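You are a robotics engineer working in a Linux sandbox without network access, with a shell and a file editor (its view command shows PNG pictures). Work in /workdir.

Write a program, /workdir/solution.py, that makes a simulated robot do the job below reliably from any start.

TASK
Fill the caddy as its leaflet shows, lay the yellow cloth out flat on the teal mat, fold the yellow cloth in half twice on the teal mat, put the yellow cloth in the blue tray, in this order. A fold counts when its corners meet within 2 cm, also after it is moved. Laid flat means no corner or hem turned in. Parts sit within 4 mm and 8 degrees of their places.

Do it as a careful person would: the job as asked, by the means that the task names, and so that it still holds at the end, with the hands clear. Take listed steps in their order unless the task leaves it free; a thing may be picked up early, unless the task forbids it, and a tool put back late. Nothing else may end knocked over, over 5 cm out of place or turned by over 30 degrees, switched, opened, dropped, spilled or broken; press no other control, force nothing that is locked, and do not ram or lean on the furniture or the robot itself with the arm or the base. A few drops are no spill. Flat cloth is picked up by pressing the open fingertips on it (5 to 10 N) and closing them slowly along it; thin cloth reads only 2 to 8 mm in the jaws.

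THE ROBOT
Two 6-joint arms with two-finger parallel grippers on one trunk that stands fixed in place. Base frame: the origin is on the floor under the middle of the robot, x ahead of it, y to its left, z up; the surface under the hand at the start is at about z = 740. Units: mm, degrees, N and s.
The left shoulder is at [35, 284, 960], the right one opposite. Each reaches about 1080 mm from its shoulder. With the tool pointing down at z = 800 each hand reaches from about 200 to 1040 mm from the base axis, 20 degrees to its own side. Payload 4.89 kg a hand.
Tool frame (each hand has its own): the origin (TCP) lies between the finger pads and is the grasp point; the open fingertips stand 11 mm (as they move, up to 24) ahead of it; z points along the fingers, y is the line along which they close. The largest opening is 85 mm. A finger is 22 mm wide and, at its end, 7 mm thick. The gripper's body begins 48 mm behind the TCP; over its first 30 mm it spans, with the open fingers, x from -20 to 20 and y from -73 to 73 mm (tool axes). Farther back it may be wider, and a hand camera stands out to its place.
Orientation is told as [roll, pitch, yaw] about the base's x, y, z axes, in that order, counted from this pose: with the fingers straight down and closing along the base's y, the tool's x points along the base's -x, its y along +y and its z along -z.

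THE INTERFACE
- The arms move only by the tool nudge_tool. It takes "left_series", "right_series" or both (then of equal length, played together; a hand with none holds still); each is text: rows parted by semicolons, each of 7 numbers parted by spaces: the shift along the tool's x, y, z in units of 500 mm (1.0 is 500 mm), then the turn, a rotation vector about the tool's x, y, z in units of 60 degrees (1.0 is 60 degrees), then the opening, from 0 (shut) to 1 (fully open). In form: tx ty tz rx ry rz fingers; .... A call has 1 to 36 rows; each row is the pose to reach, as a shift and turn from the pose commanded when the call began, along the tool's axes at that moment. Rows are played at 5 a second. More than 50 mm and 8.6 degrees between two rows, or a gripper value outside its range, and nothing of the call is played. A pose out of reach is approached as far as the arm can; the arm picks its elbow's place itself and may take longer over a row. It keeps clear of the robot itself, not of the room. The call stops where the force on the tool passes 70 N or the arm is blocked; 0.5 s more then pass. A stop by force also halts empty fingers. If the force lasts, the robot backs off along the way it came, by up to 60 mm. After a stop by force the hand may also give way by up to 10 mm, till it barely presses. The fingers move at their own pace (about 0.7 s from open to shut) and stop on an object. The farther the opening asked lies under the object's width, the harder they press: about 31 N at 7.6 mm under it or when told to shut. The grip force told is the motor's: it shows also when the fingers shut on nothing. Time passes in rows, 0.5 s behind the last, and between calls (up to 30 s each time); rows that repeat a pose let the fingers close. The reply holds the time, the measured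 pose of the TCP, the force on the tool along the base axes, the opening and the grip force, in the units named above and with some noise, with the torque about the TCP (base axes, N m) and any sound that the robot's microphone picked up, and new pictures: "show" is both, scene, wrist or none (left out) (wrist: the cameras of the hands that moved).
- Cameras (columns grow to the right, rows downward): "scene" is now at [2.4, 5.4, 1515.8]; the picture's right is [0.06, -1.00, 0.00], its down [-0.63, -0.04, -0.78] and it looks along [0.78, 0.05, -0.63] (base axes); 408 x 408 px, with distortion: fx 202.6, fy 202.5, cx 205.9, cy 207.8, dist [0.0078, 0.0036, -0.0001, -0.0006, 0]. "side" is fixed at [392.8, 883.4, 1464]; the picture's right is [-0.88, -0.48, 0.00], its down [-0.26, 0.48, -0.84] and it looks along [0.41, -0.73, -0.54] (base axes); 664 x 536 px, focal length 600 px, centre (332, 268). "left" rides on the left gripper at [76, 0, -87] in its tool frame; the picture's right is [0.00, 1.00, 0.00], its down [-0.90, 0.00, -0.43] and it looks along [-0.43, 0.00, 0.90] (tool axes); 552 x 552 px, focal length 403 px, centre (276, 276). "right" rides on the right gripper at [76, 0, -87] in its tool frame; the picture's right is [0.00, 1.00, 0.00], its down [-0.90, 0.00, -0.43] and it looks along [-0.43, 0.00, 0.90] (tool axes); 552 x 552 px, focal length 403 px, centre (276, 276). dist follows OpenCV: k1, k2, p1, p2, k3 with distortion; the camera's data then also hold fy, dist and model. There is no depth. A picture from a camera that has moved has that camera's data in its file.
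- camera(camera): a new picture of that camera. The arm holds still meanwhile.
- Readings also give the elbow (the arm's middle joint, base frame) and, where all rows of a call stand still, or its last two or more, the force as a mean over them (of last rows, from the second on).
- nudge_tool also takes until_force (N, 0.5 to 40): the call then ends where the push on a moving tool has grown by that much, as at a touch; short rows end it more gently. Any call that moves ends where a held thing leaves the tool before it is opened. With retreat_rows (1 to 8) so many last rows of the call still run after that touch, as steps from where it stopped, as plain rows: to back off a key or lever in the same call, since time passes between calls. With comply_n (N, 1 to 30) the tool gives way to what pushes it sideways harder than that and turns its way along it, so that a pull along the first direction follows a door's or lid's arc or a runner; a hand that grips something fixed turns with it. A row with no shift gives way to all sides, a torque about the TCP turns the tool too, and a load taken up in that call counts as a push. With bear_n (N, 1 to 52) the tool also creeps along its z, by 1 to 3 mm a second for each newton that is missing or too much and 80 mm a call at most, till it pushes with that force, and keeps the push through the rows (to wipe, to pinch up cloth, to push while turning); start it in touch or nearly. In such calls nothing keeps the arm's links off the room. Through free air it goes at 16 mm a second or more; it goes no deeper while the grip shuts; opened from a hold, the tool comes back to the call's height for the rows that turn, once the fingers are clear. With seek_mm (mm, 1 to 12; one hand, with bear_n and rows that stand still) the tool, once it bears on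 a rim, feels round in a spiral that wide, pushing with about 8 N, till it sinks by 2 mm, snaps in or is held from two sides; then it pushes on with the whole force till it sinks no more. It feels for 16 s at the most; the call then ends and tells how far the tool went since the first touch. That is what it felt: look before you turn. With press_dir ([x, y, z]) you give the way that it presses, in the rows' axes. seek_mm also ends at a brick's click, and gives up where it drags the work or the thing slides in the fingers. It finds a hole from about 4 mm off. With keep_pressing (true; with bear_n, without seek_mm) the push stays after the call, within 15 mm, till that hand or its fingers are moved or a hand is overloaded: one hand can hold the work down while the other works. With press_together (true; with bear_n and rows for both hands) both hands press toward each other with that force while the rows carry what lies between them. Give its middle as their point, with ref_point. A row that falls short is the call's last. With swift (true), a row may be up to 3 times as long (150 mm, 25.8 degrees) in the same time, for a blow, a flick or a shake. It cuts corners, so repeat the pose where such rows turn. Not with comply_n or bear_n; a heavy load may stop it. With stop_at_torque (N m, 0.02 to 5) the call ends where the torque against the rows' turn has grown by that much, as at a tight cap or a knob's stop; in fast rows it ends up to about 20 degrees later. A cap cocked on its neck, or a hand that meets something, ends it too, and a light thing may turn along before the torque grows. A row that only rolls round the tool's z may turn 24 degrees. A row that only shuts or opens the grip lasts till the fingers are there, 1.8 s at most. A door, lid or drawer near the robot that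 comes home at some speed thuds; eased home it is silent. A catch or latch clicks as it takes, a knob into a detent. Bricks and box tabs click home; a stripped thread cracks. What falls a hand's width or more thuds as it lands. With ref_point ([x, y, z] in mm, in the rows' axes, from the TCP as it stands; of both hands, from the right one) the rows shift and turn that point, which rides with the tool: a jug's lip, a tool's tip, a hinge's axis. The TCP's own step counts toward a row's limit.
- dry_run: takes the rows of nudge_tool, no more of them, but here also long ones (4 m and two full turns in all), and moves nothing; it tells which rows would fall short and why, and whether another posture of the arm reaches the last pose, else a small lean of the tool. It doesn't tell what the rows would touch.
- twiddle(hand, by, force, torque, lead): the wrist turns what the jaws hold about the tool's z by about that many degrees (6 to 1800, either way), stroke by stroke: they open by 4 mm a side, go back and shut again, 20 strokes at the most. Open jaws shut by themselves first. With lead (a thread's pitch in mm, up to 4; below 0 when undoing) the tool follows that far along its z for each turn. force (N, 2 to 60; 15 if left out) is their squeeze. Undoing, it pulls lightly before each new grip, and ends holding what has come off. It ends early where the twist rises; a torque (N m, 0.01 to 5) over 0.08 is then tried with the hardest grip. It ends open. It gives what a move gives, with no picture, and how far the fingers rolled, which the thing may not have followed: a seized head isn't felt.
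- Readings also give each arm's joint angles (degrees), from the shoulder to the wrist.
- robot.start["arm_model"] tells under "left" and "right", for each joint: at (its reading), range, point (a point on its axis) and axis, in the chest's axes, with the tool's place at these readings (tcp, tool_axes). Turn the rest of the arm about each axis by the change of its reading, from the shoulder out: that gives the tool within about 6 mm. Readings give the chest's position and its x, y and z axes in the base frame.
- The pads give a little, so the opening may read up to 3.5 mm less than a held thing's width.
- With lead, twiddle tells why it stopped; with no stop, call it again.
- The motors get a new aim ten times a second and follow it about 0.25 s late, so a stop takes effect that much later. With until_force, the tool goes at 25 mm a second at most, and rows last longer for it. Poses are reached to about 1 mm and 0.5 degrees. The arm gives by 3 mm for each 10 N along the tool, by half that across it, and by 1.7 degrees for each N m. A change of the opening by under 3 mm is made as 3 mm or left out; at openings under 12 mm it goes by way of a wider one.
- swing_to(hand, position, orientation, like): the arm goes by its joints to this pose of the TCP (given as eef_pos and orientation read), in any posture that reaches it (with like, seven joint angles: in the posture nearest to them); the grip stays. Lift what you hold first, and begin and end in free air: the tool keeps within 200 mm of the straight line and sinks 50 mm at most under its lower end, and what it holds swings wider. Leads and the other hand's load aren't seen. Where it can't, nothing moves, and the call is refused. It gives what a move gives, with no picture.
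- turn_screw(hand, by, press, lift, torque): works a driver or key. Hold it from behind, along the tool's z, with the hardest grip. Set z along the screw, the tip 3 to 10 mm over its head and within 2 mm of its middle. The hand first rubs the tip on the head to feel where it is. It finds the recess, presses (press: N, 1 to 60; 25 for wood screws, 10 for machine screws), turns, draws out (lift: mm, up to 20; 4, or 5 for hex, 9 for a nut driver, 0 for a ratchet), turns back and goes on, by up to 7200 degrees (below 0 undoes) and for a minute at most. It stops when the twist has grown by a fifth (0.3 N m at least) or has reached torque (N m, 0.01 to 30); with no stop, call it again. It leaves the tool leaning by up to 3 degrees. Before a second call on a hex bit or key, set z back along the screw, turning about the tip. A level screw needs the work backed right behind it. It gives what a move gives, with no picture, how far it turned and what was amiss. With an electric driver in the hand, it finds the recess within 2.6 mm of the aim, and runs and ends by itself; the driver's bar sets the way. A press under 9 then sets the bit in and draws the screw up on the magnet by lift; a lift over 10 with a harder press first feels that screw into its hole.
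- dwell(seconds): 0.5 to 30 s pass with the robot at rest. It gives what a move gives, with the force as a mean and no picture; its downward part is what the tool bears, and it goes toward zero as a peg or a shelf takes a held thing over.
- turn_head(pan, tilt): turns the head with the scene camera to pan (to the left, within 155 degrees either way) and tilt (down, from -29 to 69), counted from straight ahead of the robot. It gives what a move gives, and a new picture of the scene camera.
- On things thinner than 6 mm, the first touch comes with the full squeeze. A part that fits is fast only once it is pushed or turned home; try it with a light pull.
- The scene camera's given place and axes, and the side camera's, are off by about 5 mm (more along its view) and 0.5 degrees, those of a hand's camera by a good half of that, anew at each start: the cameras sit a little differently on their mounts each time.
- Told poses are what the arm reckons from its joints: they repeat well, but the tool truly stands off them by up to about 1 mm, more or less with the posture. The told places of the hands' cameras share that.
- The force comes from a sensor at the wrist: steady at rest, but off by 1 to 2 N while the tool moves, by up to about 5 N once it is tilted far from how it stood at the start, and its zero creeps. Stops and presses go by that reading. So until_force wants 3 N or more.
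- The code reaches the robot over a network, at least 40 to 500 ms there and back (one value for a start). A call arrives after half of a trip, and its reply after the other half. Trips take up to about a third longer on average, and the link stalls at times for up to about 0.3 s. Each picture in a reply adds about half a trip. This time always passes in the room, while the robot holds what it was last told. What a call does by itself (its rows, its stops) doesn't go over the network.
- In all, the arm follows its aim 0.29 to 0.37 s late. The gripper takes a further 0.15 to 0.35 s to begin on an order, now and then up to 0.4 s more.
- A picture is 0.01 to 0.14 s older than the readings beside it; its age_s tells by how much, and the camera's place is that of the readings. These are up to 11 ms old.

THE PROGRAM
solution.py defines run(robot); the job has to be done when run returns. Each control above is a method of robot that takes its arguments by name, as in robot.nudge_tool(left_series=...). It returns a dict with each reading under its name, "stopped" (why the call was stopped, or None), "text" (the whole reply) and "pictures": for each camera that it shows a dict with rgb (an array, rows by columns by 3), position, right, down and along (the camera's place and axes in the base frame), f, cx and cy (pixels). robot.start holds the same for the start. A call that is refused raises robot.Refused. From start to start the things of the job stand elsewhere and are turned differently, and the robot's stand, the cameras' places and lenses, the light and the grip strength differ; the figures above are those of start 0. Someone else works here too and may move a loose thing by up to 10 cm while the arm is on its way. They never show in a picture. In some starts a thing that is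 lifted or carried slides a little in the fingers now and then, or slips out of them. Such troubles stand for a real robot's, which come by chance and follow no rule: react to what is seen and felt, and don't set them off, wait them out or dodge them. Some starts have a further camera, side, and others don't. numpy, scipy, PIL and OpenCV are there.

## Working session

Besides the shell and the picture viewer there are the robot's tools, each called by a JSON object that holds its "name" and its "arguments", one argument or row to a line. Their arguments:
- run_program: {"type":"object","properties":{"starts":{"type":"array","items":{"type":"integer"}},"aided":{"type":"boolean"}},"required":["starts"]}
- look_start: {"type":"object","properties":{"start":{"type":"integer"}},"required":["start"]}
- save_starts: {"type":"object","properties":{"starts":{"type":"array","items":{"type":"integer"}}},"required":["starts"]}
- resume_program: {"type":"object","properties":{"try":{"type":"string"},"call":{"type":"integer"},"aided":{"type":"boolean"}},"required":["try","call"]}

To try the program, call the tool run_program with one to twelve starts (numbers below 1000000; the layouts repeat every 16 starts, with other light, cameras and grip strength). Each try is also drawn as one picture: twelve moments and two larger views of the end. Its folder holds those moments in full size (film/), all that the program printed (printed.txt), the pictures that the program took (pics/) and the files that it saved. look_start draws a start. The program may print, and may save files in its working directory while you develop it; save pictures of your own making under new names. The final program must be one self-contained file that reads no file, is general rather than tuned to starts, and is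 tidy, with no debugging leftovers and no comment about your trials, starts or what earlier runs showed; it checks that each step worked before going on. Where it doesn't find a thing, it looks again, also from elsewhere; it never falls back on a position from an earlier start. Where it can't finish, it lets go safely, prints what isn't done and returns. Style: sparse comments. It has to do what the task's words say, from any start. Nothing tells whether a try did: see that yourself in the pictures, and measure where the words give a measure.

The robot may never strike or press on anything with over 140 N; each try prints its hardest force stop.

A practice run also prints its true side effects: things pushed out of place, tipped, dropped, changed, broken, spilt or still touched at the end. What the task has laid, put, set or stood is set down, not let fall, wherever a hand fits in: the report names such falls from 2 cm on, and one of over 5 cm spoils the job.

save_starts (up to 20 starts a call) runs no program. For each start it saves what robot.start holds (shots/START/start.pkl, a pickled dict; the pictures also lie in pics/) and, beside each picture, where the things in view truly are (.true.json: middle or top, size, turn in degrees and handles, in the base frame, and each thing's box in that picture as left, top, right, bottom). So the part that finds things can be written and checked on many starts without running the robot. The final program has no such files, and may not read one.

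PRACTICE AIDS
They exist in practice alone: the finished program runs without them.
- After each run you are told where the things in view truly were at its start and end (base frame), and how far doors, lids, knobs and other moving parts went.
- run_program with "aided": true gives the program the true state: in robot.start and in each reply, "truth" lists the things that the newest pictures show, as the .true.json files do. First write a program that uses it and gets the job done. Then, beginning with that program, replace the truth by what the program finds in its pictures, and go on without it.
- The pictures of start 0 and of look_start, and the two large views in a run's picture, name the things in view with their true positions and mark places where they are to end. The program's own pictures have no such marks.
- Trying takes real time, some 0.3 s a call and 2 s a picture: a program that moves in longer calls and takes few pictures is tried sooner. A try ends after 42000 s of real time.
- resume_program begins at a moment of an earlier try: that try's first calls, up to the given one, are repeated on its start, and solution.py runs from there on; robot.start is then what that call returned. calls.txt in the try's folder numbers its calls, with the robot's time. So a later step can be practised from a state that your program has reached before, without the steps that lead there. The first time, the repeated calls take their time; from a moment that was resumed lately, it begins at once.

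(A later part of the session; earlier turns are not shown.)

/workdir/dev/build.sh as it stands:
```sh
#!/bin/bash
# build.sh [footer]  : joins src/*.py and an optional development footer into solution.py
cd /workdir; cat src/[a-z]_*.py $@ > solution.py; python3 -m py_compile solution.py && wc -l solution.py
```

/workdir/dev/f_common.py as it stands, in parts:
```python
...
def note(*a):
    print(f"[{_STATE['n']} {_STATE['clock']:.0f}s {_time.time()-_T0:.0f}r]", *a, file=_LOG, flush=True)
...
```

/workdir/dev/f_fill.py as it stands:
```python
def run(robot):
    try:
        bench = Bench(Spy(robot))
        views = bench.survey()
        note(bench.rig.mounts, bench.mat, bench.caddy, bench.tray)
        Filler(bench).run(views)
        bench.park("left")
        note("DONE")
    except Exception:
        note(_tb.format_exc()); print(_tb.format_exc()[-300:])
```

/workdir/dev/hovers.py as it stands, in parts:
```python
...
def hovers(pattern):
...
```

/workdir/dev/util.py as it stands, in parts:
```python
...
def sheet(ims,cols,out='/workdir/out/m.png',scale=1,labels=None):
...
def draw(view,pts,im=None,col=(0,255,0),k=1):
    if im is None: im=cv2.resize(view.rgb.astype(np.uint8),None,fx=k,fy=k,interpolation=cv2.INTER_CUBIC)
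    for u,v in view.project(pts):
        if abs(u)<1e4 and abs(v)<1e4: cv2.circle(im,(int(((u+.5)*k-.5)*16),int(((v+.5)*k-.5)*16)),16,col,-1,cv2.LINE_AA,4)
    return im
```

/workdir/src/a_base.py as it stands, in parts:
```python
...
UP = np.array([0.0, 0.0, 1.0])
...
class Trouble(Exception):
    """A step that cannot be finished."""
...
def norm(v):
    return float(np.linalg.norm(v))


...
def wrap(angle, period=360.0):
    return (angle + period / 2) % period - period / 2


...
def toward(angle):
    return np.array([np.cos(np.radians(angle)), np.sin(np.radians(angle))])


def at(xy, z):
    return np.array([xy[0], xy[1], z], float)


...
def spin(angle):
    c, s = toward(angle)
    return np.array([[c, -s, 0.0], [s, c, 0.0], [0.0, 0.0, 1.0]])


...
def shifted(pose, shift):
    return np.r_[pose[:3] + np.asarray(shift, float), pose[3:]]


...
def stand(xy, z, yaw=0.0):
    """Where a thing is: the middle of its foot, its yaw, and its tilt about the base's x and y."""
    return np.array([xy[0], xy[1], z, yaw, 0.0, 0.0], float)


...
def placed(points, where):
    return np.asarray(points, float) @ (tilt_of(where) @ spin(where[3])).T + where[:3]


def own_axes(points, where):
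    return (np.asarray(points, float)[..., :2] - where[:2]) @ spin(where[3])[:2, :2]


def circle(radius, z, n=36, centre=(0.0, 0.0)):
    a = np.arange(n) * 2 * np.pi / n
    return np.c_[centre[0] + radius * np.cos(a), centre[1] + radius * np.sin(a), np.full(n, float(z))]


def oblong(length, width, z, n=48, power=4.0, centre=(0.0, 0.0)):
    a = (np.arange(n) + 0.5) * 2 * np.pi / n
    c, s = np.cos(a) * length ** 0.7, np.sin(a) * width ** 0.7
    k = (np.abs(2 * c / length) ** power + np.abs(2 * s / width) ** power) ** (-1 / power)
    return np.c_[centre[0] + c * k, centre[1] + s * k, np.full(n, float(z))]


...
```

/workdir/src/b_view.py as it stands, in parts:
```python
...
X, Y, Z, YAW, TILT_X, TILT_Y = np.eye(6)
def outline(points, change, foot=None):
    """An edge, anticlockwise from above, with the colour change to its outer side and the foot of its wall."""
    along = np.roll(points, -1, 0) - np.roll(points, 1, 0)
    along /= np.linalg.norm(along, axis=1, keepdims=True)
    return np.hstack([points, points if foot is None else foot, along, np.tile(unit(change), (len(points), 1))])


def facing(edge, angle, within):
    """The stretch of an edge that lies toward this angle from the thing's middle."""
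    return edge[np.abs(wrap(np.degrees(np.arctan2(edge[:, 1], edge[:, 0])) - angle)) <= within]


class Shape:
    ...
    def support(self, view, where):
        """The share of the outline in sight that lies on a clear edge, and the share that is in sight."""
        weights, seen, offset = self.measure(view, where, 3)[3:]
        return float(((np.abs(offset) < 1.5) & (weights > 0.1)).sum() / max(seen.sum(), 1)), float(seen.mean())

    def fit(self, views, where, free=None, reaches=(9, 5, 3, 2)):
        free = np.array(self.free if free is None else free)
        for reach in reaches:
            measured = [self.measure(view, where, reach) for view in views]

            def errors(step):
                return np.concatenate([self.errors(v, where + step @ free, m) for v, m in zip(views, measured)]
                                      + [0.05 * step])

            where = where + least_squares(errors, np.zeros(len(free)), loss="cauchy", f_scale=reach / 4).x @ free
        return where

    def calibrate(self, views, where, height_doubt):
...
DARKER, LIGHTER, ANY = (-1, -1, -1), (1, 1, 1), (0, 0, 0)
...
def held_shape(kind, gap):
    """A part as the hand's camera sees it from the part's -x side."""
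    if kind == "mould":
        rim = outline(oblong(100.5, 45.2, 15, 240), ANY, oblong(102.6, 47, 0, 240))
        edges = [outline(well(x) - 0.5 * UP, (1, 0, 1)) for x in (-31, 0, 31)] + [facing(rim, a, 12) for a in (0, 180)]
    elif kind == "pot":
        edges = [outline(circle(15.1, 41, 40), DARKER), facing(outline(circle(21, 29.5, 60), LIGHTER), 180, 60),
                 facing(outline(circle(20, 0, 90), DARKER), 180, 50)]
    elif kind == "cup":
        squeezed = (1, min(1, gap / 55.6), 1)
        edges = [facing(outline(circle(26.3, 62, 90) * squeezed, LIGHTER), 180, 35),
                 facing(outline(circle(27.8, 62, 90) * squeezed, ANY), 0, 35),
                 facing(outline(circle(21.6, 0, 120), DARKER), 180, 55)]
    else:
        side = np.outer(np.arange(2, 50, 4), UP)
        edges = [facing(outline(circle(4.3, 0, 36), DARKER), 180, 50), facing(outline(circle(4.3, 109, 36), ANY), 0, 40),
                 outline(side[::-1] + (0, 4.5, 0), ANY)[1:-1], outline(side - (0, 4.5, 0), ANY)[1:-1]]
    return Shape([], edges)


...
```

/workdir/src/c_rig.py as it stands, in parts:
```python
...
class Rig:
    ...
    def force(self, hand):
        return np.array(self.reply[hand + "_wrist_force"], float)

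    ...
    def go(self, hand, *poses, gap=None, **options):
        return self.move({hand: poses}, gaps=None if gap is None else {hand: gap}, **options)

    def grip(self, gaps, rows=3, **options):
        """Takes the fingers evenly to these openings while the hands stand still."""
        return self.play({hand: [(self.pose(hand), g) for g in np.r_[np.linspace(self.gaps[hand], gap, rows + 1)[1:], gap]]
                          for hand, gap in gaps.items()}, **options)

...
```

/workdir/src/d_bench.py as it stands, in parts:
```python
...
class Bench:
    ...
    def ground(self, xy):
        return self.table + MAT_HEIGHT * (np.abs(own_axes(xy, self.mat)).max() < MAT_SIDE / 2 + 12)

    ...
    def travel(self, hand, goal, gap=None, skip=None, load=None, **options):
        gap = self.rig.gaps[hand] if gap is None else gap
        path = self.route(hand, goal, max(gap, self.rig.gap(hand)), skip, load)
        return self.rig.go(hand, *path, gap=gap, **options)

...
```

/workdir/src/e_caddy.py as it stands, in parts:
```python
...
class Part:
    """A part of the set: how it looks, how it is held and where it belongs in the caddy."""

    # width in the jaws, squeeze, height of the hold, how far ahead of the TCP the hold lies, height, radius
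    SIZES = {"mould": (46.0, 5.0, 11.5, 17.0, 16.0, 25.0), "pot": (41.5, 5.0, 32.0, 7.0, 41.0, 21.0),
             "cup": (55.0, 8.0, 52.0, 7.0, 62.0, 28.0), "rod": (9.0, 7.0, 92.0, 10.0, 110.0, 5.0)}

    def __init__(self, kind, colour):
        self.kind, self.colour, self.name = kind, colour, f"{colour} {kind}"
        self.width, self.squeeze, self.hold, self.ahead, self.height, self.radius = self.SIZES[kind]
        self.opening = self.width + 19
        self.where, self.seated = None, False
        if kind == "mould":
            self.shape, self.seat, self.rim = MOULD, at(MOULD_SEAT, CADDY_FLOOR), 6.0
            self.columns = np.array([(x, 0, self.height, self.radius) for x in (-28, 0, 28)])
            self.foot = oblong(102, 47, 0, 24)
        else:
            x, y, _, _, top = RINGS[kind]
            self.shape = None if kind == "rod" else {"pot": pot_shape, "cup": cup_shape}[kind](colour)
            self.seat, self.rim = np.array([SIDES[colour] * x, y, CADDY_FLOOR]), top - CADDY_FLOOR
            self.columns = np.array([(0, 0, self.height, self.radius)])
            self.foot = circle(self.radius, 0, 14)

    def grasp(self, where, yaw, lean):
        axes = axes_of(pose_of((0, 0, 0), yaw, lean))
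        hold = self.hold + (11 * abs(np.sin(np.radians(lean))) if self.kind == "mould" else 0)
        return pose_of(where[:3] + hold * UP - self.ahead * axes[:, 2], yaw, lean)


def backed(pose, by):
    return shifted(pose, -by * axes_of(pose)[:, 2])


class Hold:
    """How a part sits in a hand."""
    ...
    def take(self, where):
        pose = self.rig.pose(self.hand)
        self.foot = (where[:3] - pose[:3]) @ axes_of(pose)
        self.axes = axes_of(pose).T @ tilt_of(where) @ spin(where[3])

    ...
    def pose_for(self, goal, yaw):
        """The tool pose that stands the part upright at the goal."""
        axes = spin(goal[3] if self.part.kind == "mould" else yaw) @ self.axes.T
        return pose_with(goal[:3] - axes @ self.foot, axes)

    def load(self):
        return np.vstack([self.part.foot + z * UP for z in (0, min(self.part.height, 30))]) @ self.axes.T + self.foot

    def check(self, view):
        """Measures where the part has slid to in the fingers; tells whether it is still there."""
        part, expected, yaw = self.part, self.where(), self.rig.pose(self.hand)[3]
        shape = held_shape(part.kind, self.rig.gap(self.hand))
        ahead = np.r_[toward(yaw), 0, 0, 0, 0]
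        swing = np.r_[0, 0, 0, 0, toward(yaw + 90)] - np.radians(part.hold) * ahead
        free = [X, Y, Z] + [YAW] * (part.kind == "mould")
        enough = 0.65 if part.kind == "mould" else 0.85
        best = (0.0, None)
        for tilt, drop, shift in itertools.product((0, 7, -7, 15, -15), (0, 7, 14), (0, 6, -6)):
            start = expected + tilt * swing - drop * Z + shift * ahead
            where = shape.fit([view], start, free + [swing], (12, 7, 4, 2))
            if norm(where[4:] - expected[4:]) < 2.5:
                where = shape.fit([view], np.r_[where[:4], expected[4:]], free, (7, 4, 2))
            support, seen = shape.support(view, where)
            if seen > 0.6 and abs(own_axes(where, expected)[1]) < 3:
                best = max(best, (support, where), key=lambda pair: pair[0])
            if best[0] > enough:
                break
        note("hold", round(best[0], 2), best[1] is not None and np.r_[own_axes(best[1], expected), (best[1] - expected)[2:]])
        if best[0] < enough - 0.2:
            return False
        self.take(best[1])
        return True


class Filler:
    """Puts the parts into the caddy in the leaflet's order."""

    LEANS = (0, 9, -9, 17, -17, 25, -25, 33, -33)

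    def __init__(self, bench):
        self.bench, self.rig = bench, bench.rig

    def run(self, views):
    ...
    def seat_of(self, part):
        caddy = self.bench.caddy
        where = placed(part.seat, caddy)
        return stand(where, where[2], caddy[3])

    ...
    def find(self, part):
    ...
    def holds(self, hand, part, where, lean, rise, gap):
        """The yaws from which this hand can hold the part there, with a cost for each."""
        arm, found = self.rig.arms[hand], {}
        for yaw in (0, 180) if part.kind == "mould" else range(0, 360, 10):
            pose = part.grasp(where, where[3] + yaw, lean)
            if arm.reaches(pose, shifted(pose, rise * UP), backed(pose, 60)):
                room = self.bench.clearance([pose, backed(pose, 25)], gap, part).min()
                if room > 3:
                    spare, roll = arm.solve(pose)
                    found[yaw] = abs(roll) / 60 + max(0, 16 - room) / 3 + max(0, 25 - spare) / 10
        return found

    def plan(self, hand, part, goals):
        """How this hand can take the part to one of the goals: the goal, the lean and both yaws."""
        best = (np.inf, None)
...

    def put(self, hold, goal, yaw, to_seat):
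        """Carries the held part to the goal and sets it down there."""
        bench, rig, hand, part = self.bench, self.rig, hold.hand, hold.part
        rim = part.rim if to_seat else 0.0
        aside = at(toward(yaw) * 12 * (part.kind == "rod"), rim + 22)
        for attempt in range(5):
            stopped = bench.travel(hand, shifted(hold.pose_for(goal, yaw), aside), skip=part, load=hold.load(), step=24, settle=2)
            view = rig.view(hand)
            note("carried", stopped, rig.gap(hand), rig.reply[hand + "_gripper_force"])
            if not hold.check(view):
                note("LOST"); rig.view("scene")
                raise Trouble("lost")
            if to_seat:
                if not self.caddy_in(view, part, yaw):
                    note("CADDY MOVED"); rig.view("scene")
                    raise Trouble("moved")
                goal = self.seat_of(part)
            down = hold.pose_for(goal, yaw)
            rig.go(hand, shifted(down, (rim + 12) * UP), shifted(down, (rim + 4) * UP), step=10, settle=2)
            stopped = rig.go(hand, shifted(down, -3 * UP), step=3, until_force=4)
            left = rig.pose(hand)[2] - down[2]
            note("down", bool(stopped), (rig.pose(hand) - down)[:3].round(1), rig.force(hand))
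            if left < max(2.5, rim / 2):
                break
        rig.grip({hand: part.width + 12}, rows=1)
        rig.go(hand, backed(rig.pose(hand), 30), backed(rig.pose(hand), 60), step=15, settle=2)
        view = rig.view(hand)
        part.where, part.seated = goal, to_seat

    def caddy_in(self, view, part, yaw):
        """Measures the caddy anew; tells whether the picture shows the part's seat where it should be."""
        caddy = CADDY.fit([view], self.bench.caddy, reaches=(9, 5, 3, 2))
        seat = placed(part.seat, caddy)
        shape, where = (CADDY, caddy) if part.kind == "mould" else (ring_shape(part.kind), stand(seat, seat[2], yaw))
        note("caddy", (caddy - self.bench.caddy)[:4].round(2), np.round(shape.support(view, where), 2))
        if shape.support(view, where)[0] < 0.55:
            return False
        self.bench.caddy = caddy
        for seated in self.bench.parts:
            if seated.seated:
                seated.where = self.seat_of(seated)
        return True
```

```bash
cd /workdir; python3 - <<'E'
p='src/b_view.py'; s=open(p).read()
s=s.replace('''    def fit(self, views, where, free=None, reaches=(9, 5, 3, 2)):
        free = np.array(self.free if free is None else free)
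        for reach in reaches:
            measured = [self.measure(view, where, reach) for view in views]

            def errors(step):
                return np.concatenate([self.errors(v, where + step @ free, m) for v, m in zip(views, measured)]
                                      + [0.05 * step])

            where = where + least_squares(errors, np.zeros(len(free)), loss="cauchy", f_scale=reach / 4).x @ free
        return where
''','''    def fit(self, views, where, free=None, reaches=(9, 5, 3, 2), firm=0.03):
        """Moves the shape along the free directions onto its edges; firm holds it to where it was."""
        free = np.array(self.free if free is None else free)
        step = np.zeros(len(free))
        for reach in reaches:
            measured = [self.measure(view, where + step @ free, reach) for view in views]

            def errors(x):
                return np.concatenate([self.errors(v, where + x @ free, m) for v, m in zip(views, measured)] + [firm * x])

            step = least_squares(errors, step, loss="cauchy", f_scale=reach / 4).x
        return where + step @ free
''')
s=s.replace("oblong(100.5, 45.2, 15, 240), ANY, oblong(102.6, 47, 0, 240)","oblong(101.7, 45.2, 15, 240), ANY, oblong(103.4, 47, 0, 240)")
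s=s.replace('''        squeezed = (1, min(1, gap / 55.6), 1)
        edges = [facing(outline(circle(26.3, 62, 90) * squeezed, LIGHTER), 180, 35),
                 facing(outline(circle(27.8, 62, 90) * squeezed, ANY), 0, 35),
                 facing(outline(circle(21.6, 0, 120), DARKER), 180, 55)]''','''        edges = [facing(outline(circle(26.6, 62, 90) * (1, gap / 54, 1), LIGHTER), 180, 42),
                 facing(outline(circle(21.6, 0, 120), DARKER), 180, 50)]''')
s=s.replace('''        edges = [facing(outline(circle(4.3, 0, 36), DARKER), 180, 50), facing(outline(circle(4.3, 109, 36), ANY), 0, 40),
                 outline(side[::-1] + (0, 4.5, 0), ANY)[1:-1], outline(side - (0, 4.5, 0), ANY)[1:-1]]''','''        edges = [facing(outline(circle(4.3, 0, 48), DARKER), 180, 50),
                 outline(side[::-1] + (0, 4.5, 0), DARKER)[1:-1], outline(side - (0, 4.5, 0), DARKER)[1:-1]]''')
s=s.replace("side = np.outer(np.arange(2, 50, 4), UP)","side = np.outer(np.arange(0, 30, 3), UP)")
open(p,'w').write(s)
p='src/e_caddy.py'; s=open(p).read()
a=s.index('    def check(self, view):'); b=s.index('class Filler:')
s=s[:a]+'''    def lost(self):
        return self.rig.reply[self.hand + "_gripper_force"] < 0.8

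    def measure(self, view, touched=False):
        """Finds where the part has slid to in the fingers. After a touch its height is known."""
        part, expected, yaw = self.part, self.where(), self.rig.pose(self.hand)[3]
        shape = held_shape(part.kind, self.rig.gap(self.hand))
        ahead, aside = (np.r_[toward(yaw + a), 0, 0, 0, 0] for a in (0, 90))
        swing = np.roll(aside, 4) - np.radians(part.hold) * ahead
        sway = np.roll(ahead, 4) + np.radians(part.hold) * aside
        twist = [YAW] * (part.kind == "mould")
        enough = 0.6 if twist else 0.85
        where = shape.fit([view], expected, [X, Y] + twist, (7, 4, 2))
        best = (shape.support(view, where)[0] * (norm(where[:2] - expected[:2]) < 2), where)
        free = [(0.1 if touched else 8) * Z, (5 if twist else 1) * ahead, 0.7 * aside, (2 if touched else 0.7) * swing, 2 * sway]
        starts = itertools.product((0,) if touched else (0, 6, 12, 18), (0, 4, -4, 9, -9), (0, 4, -4))
        for drop, a, b in sorted(starts, key=lambda s: s[0] / 3 + abs(s[1]) + abs(s[2])):
            if best[0] < enough:
                where = shape.fit([view], expected - drop * Z + a * swing + b * sway, free + twist, (12, 7, 4, 2), firm=1.0)
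                best = max(best, (shape.support(view, where)[0] - 0.01 * (abs(a) + abs(b)), where), key=lambda pair: pair[0])
        note("hold", round(best[0], 2), np.r_[own_axes(best[1], expected), (best[1] - expected)[2:]])
        if best[0] > enough - 0.15:
            self.take(best[1])


'''+s[b:]
a=s.index('    def put(self'); b=s.index('    def caddy_in')
s=s[:a]+'''    def carry(self, hold, goal):
        """Takes the hand to the goal; tells whether the part is still in it."""
        for _ in range(4):
            if hold.lost() or not self.bench.travel(hold.hand, goal, skip=hold.part, load=hold.load(), step=24, settle=2):
                break
            note("stopped", self.rig.reply["stopped"])
        return not hold.lost()

    def put(self, hold, goal, yaw, to_seat):
        """Carries the held part to the goal and sets it down there."""
        bench, rig, hand, part = self.bench, self.rig, hold.hand, hold.part
        rim = part.rim if to_seat else 0.0
        aside = at(toward(yaw) * 12 * (part.kind == "rod"), rim + 22)
        touches = 0
        for _ in range(6):
            if not self.carry(hold, shifted(hold.pose_for(goal, yaw), aside)):
                break
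            view = rig.view(hand)
            note("carried", rig.gap(hand), rig.reply[hand + "_gripper_force"])
            hold.measure(view, touches > 0)
            if to_seat:
                if not self.caddy_in(view, part, yaw):
                    note("CADDY MOVED"); rig.view("scene")
                    raise Trouble("moved")
                goal = self.seat_of(part)
            down = hold.pose_for(goal, yaw)
            rig.go(hand, shifted(down, (rim + 12) * UP), shifted(down, (rim + 6) * UP), step=10, settle=2)
            stopped = rig.go(hand, shifted(down, -4 * UP), step=3, until_force=3)
            left = rig.pose(hand)[2] - down[2]
            note("down", bool(stopped), (rig.pose(hand) - down)[:3].round(1), rig.force(hand))
            if hold.lost() or left < 0.5 * rim + 1 or not to_seat:
                break
            hold.take(hold.where() - (left - rim) * Z)
            touches += 1
        if hold.lost():
            note("LOST", hold.where()); rig.view("scene"); rig.view(hand)
            part.where = stand(hold.where(), bench.ground(hold.where()))
            self.find(part)
            return
        rig.grip({hand: part.width + 12}, rows=1)
        rig.go(hand, backed(rig.pose(hand), 30), backed(rig.pose(hand), 60), step=15, settle=2)
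        view = rig.view(hand)
        part.where, part.seated = goal, to_seat

'''+s[b:]
s=s.replace('''                    found[yaw] = abs(roll) / 60 + max(0, 16 - room) / 3 + max(0, 25 - spare) / 10
''','''                    found[yaw] = abs(roll) / 60 + max(0, 16 - room) / 3 + max(0, 25 - spare) / 10
                    if part.kind == "rod" and where is not part.where:
                        # From this side the rod's foot is seen against the bare plate.
                        found[yaw] += max(0, abs(wrap(yaw - 270)) - 30) / 15
''')
open(p,'w').write(s)
E
cat > dev/t_held4.py <<'E'
from hovers import *
import hovers as H
np.set_printoptions(suppress=True, precision=2, linewidth=200)
H.Hold.measure.__globals__['note']=lambda *a: print(*a,end='   ')
class R:
    def pose(s,h): return s.p
    def gap(s,h): return s.g
import time
for d,n,P,v,pose,gap,t in hovers(sys.argv[1]):
    if gap<P.width-P.squeeze+.5 or P.kind not in sys.argv[2:]: continue
    r=R(); r.p=pose; r.g=gap
    nom=P.grasp(stand((0,0),0),pose[3],pose[4]); c=pose[:3]-nom[:3]; w=stand(c,c[2],pose[3])
    if P.kind=='mould': w[3]=pose[3]+180*(abs(wrap(t['yaw']-pose[3]))>90)
    print(d[-2:],n,P.name,end=' '); t0=time.time()
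    Hold(r,'left',P,w).measure(v); print((np.array(t['centre'])-c-P.height/2*UP)@spin(w[3]),t['tilt'],round(time.time()-t0,1))
E
cd dev; python3 t_held4.py '017*' mould pot cup rod
```

```text
t1 37 purple mould hold 0.86 [ 0.11 -0.48  0.    0.04  0.    0.  ]   [ 0.93  0.79 -1.31] 0 0.0
t1 51 purple mould hold 0.71 [ 0.05 -0.24  0.   -0.3   0.    0.  ]   [ 1.36 -0.23 -0.59] 0 0.0
t1 64 white pot hold 1.0 [-0.17 -0.29  0.    0.    0.    0.  ]   [-0.55  0.57 -1.26] 0 0.0
t1 77 pink pot hold 1.0 [-0.11 -0.1   0.    0.    0.    0.  ]   [-0.87  0.28 -1.03] 0 0.0
t1 90 white cup hold 0.87 [-0.97  0.09  0.    0.    0.    0.  ]   [-1.48  0.71 -1.72] 0 0.0
t1 105 pink cup hold 1.0 [  2.95  -0.43 -11.28   0.    -0.55   1.65]   [-1.39  0.5  -1.45] 0 0.0
t1 109 pink cup hold 0.88 [ 3.77 -0.28 -0.14  0.    0.5  -4.36]   [-0.51 -0.05  1.67] 5 0.0
t1 122 white rod hold 1.0 [-0.4   0.07  0.    0.    0.    0.  ]   [-1.5   0.32 -0.69] 0 0.0
t1 135 pink rod hold 0.97 [-0.4  -0.11  0.    0.    0.    0.  ]   [-1.66  0.73 -0.01] 0 0.0
t1 139 pink rod hold 1.0 [-0.77 -0.15  0.    0.    0.    0.  ]   [-2.26  0.17  0.26] 0 0.0
t1 143 pink rod hold 1.0 [-1.77 -0.27  0.    0.    0.    0.  ]   [-2.33  0.39  0.15] 1 0.0
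t1 147 pink rod hold 1.0 [-2.89 -0.03  0.44  0.    0.25  1.79]   [-2.16  0.3   0.64] 2 0.0
t1 151 pink rod hold 1.0 [-4.01 -0.24  2.61  0.   -0.3   2.44]   [-2.77  1.08 -0.36] 2 0.0
t2 37 purple mould hold 0.68 [ 0.05 -0.34  0.   -0.01  0.    0.  ]   [ 0.71 -0.44 -2.49] 0 0.0
t2 50 white pot hold 1.0 [0.2  0.13 0.   0.   0.   0.  ]   [ 0.03  0.11 -1.19] 1 0.0
t2 63 pink pot hold 1.0 [0.56 0.24 0.   0.   0.   0.  ]   [ 0.26 -0.99 -0.8 ] 0 0.0
t3 43 purple mould hold 0.71 [-0.2   0.27  0.    0.06  0.    0.  ]   [-1.41  0.7  -1.48] 0 0.0
t3 56 white pot hold 1.0 [-0.39 -0.27  0.    0.    0.    0.  ]   [-0.86 -0.39  0.6 ] 0 0.0
t3 69 pink pot hold 1.0 [ 0.37 -0.43  0.    0.    0.    0.  ]   [-0.24 -0.54  0.41] 0 0.0
t3 82 white cup hold 0.89 [  7.3   -4.19 -21.88   0.    -5.26   2.54]   [ 0.73 -3.46 -1.22] 4 0.1
t3 86 white cup hold 0.8 [ 12.86  -3.26  -3.17   0.     0.79 -10.78]   [ 5.05 -2.61  0.07] 12 0.9
t4 45 purple mould hold 0.71 [-0.09 -0.4   0.    0.13  0.    0.  ]   [ 0.56 -0.56 -1.77] 0 0.0
t4 58 white pot hold 1.0 [-0.1   0.28  0.    0.    0.    0.  ]   [-0.71 -0.8  -1.07] 0 0.0
t4 71 pink pot hold 1.0 [ 0.61 -0.18  0.    0.    0.    0.  ]   [-0.65  0.07  0.2 ] 0 0.0
t4 84 white cup hold 0.91 [-0.2   0.11 -2.23  0.    0.13  0.2 ]   [-0.25  0.02 -1.92] 0 0.0
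t4 97 pink cup hold 0.85 [-12.65  -1.74 -10.78   0.    -3.44  13.49]   [ 0.02 -0.27 -2.11] 0 0.8
t4 101 pink cup hold 0.83 [ 6.04  0.26  5.77  0.    1.19 -6.56]   [1.3  0.18 4.79] 7 0.8
t4 114 white rod hold 1.0 [ 0.07 -0.    0.    0.    0.    0.  ]   [-0.49 -0.43 -0.89] 0 0.0
t4 127 pink rod hold 1.0 [0.08 0.24 0.   0.   0.   0.  ]   [-1.16 -0.12 -0.52] 0 0.0
```

```bash
cd /workdir/dev; cat > t_held5.py <<'E'
from hovers import *
ims=[]
for d,n,P,v,pose,gap,t in hovers('017*'):
    if P.kind!='cup' or gap<47 or t['tilt']>4: continue
    nom=P.grasp(stand((0,0),0),pose[3],pose[4]); c=pose[:3]-nom[:3]; w=stand(c,c[2],pose[3])
    S=held_shape('cup',gap); v.rgb=np.clip(v.rgb,0,255)
    im=draw(v,placed(S.top,w),k=3); m=S.measure(v,w,12)
    for u,vv in m[1]: cv2.circle(im,(int(u*3+1),int(vv*3+1)),2,(0,0,255),-1)
    ims.append(im[550:1200,560:1110])
sheet(ims,3)
E
python3 t_held5.py
```

```text
(no output)
```

View /workdir/out/m.png

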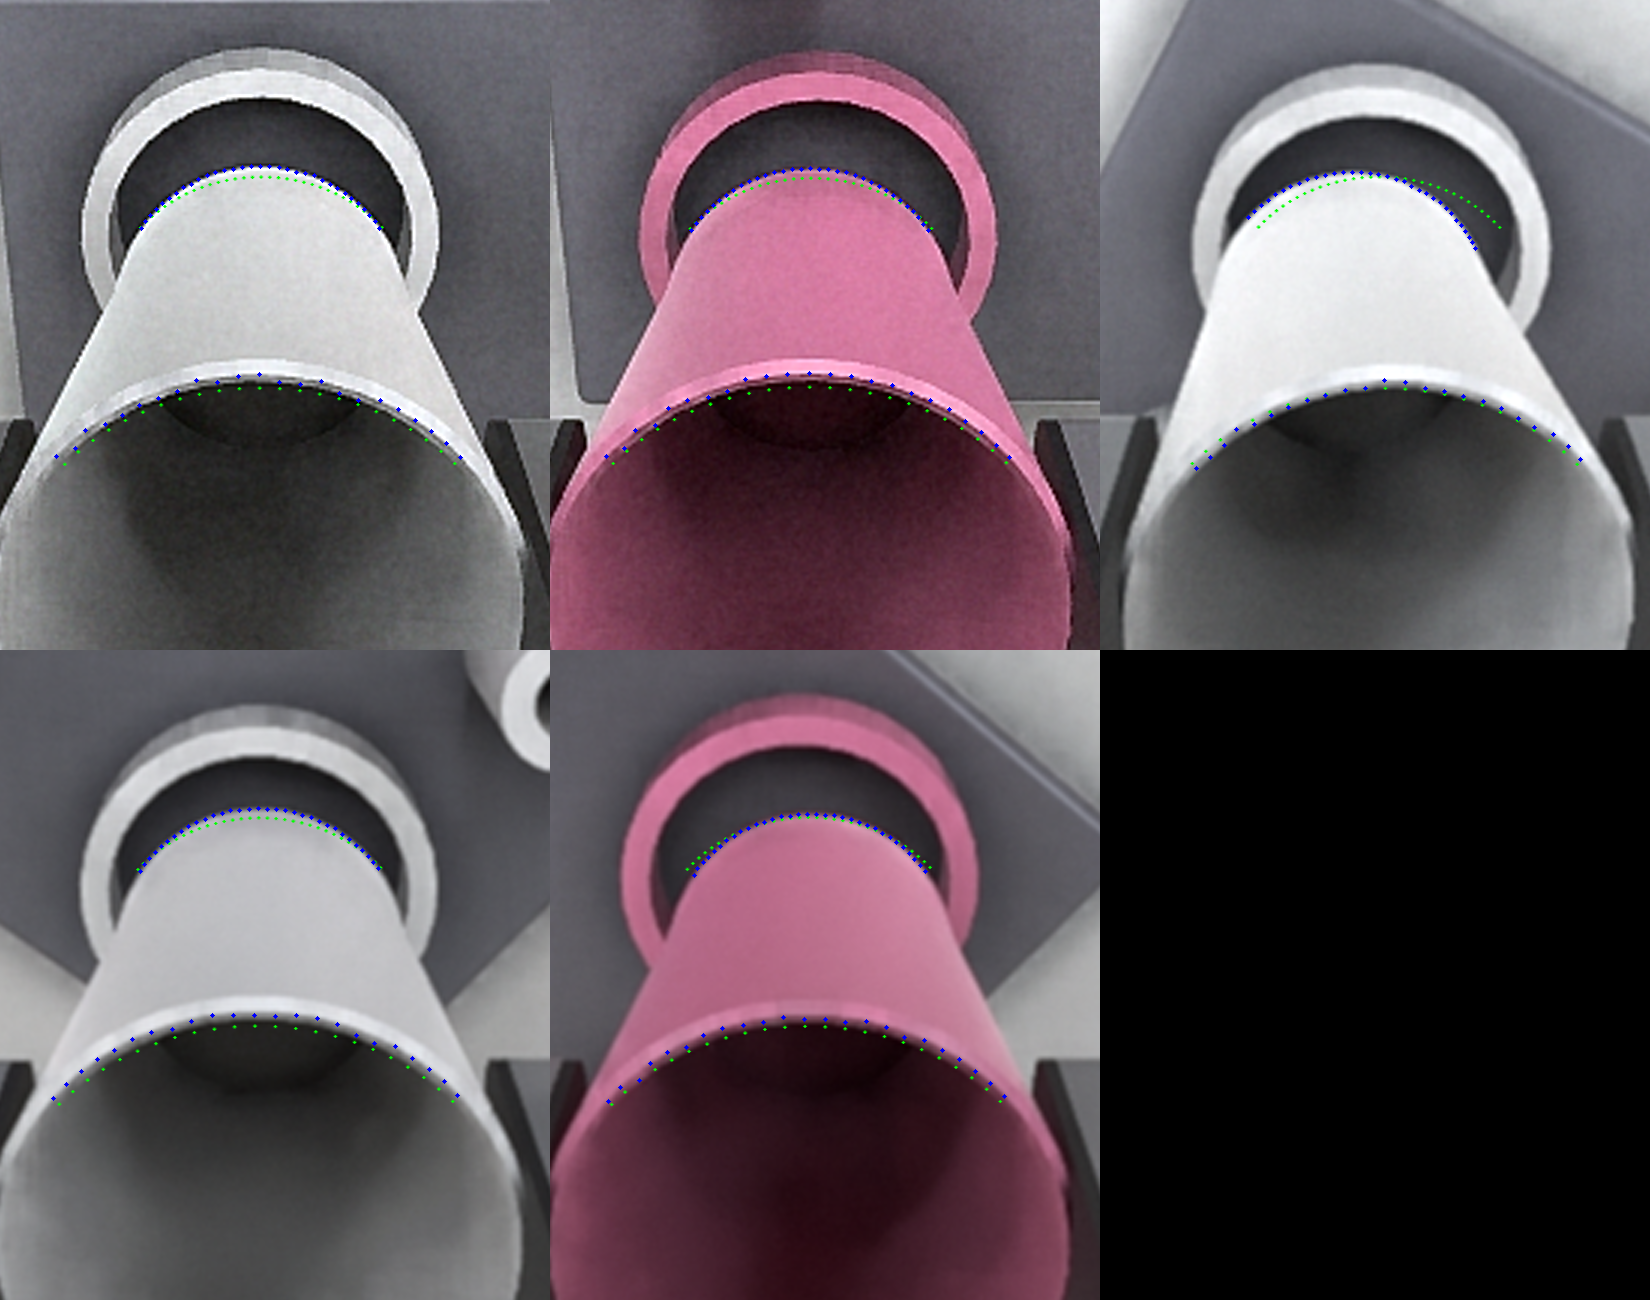

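```bash
cd /workdir; python3 - <<'E'
p='src/b_view.py'; s=open(p).read()
s=s.replace('''                return np.concatenate([self.errors(v, where + x @ free, m) for v, m in zip(views, measured)] + [firm * x])

            step = least_squares(errors, step, loss="cauchy", f_scale=reach / 4).x
''','''                e = np.concatenate([self.errors(v, where + x @ free, m) for v, m in zip(views, measured)]) * 4 / reach
                return np.r_[np.sign(e) * np.sqrt(np.log1p(e * e)) * reach / 4, firm * x]

            step = least_squares(errors, step, x_scale=1.0, ftol=1e-4).x
''').replace(", x_scale=1.0","")
s=s.replace('''        edges = [facing(outline(circle(26.6, 62, 90) * (1, gap / 54, 1), LIGHTER), 180, 42),
                 facing(outline(circle(21.6, 0, 120), DARKER), 180, 50)]''','''        squeezed = np.array([1.0, 1.0, 1.0]) + (55 - gap) * np.array([0.002, -0.012, 0.0])
        edges = [facing(outline(circle(26.3, 62, 90) * squeezed, LIGHTER), 180, 36),
                 facing(outline(circle(21.7, 0, 120) * squeezed, DARKER), 180, 44)]''')
open(p,'w').write(s)
p='src/e_caddy.py'; s=open(p).read()
s=s.replace("(12, 7, 4, 2), firm=1.0)","(12, 7, 4, 2), firm=2.0)")
s=s.replace('"cup": (55.0, 8.0,','"cup": (55.0, 7.0,')
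open(p,'w').write(s)
E
cd dev; sed -i 's/gap<P.width-P.squeeze+.5/gap<P.width-P.squeeze-.5/' t_held4.py; python3 t_held4.py '017*' cup rod
```

```text
t1 90 white cup hold 0.96 [-1.03 -0.34  0.    0.    0.    0.  ]   [-1.48  0.71 -1.72] 0 0.0
t1 105 pink cup hold 1.0 [-0.9  -0.43  0.    0.    0.    0.  ]   [-1.39  0.5  -1.45] 0 0.0
t1 109 pink cup hold 0.96 [ 4.05 -0.28 -0.52  0.    0.52 -4.29]   [-0.51 -0.05  1.67] 5 0.1
t1 122 white rod hold 1.0 [-0.4   0.07  0.    0.    0.    0.  ]   [-1.5   0.32 -0.69] 0 0.0
t1 135 pink rod hold 0.97 [-0.4  -0.11  0.    0.    0.    0.  ]   [-1.66  0.73 -0.01] 0 0.0
t1 139 pink rod hold 1.0 [-0.77 -0.15  0.    0.    0.    0.  ]   [-2.26  0.17  0.26] 0 0.0
t1 143 pink rod hold 1.0 [-1.77 -0.28  0.    0.    0.    0.  ]   [-2.33  0.39  0.15] 1 0.0
t1 147 pink rod hold 0.97 [-0.65 -0.09 -5.44  0.   -0.05  0.22]   [-2.16  0.3   0.64] 2 0.0
t1 151 pink rod hold 1.0 [-0.77 -0.23 -5.91  0.   -0.16  0.24]   [-2.77  1.08 -0.36] 2 0.0
t3 82 white cup hold 0.94 [-0.2  -3.49  0.25  0.   -3.18 -0.86]   [ 0.73 -3.46 -1.22] 4 0.0
t3 86 white cup hold 0.51 [  8.95  -3.49   3.16   0.    -0.89 -10.21]   [ 5.05 -2.61  0.07] 12 0.7
t4 84 white cup hold 1.0 [-0.87 -0.01  0.    0.    0.    0.  ]   [-0.25  0.02 -1.92] 0 0.0
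t4 97 pink cup hold 1.0 [ 0.58  0.13 -1.45  0.    0.16 -0.34]   [ 0.02 -0.27 -2.11] 0 0.0
t4 101 pink cup hold 0.96 [ 6.89  0.37  3.96  0.    1.34 -5.89]   [1.3  0.18 4.79] 7 0.1
t4 114 white rod hold 1.0 [ 0.07 -0.    0.    0.    0.    0.  ]   [-0.49 -0.43 -0.89] 0 0.0
t4 127 pink rod hold 1.0 [0.08 0.24 0.   0.   0.   0.  ]   [-1.16 -0.12 -0.52] 0 0.0
```

```bash
cd /workdir; dev/build.sh dev/f_common.py dev/f_fill.py
```

```text
1115 solution.py
```

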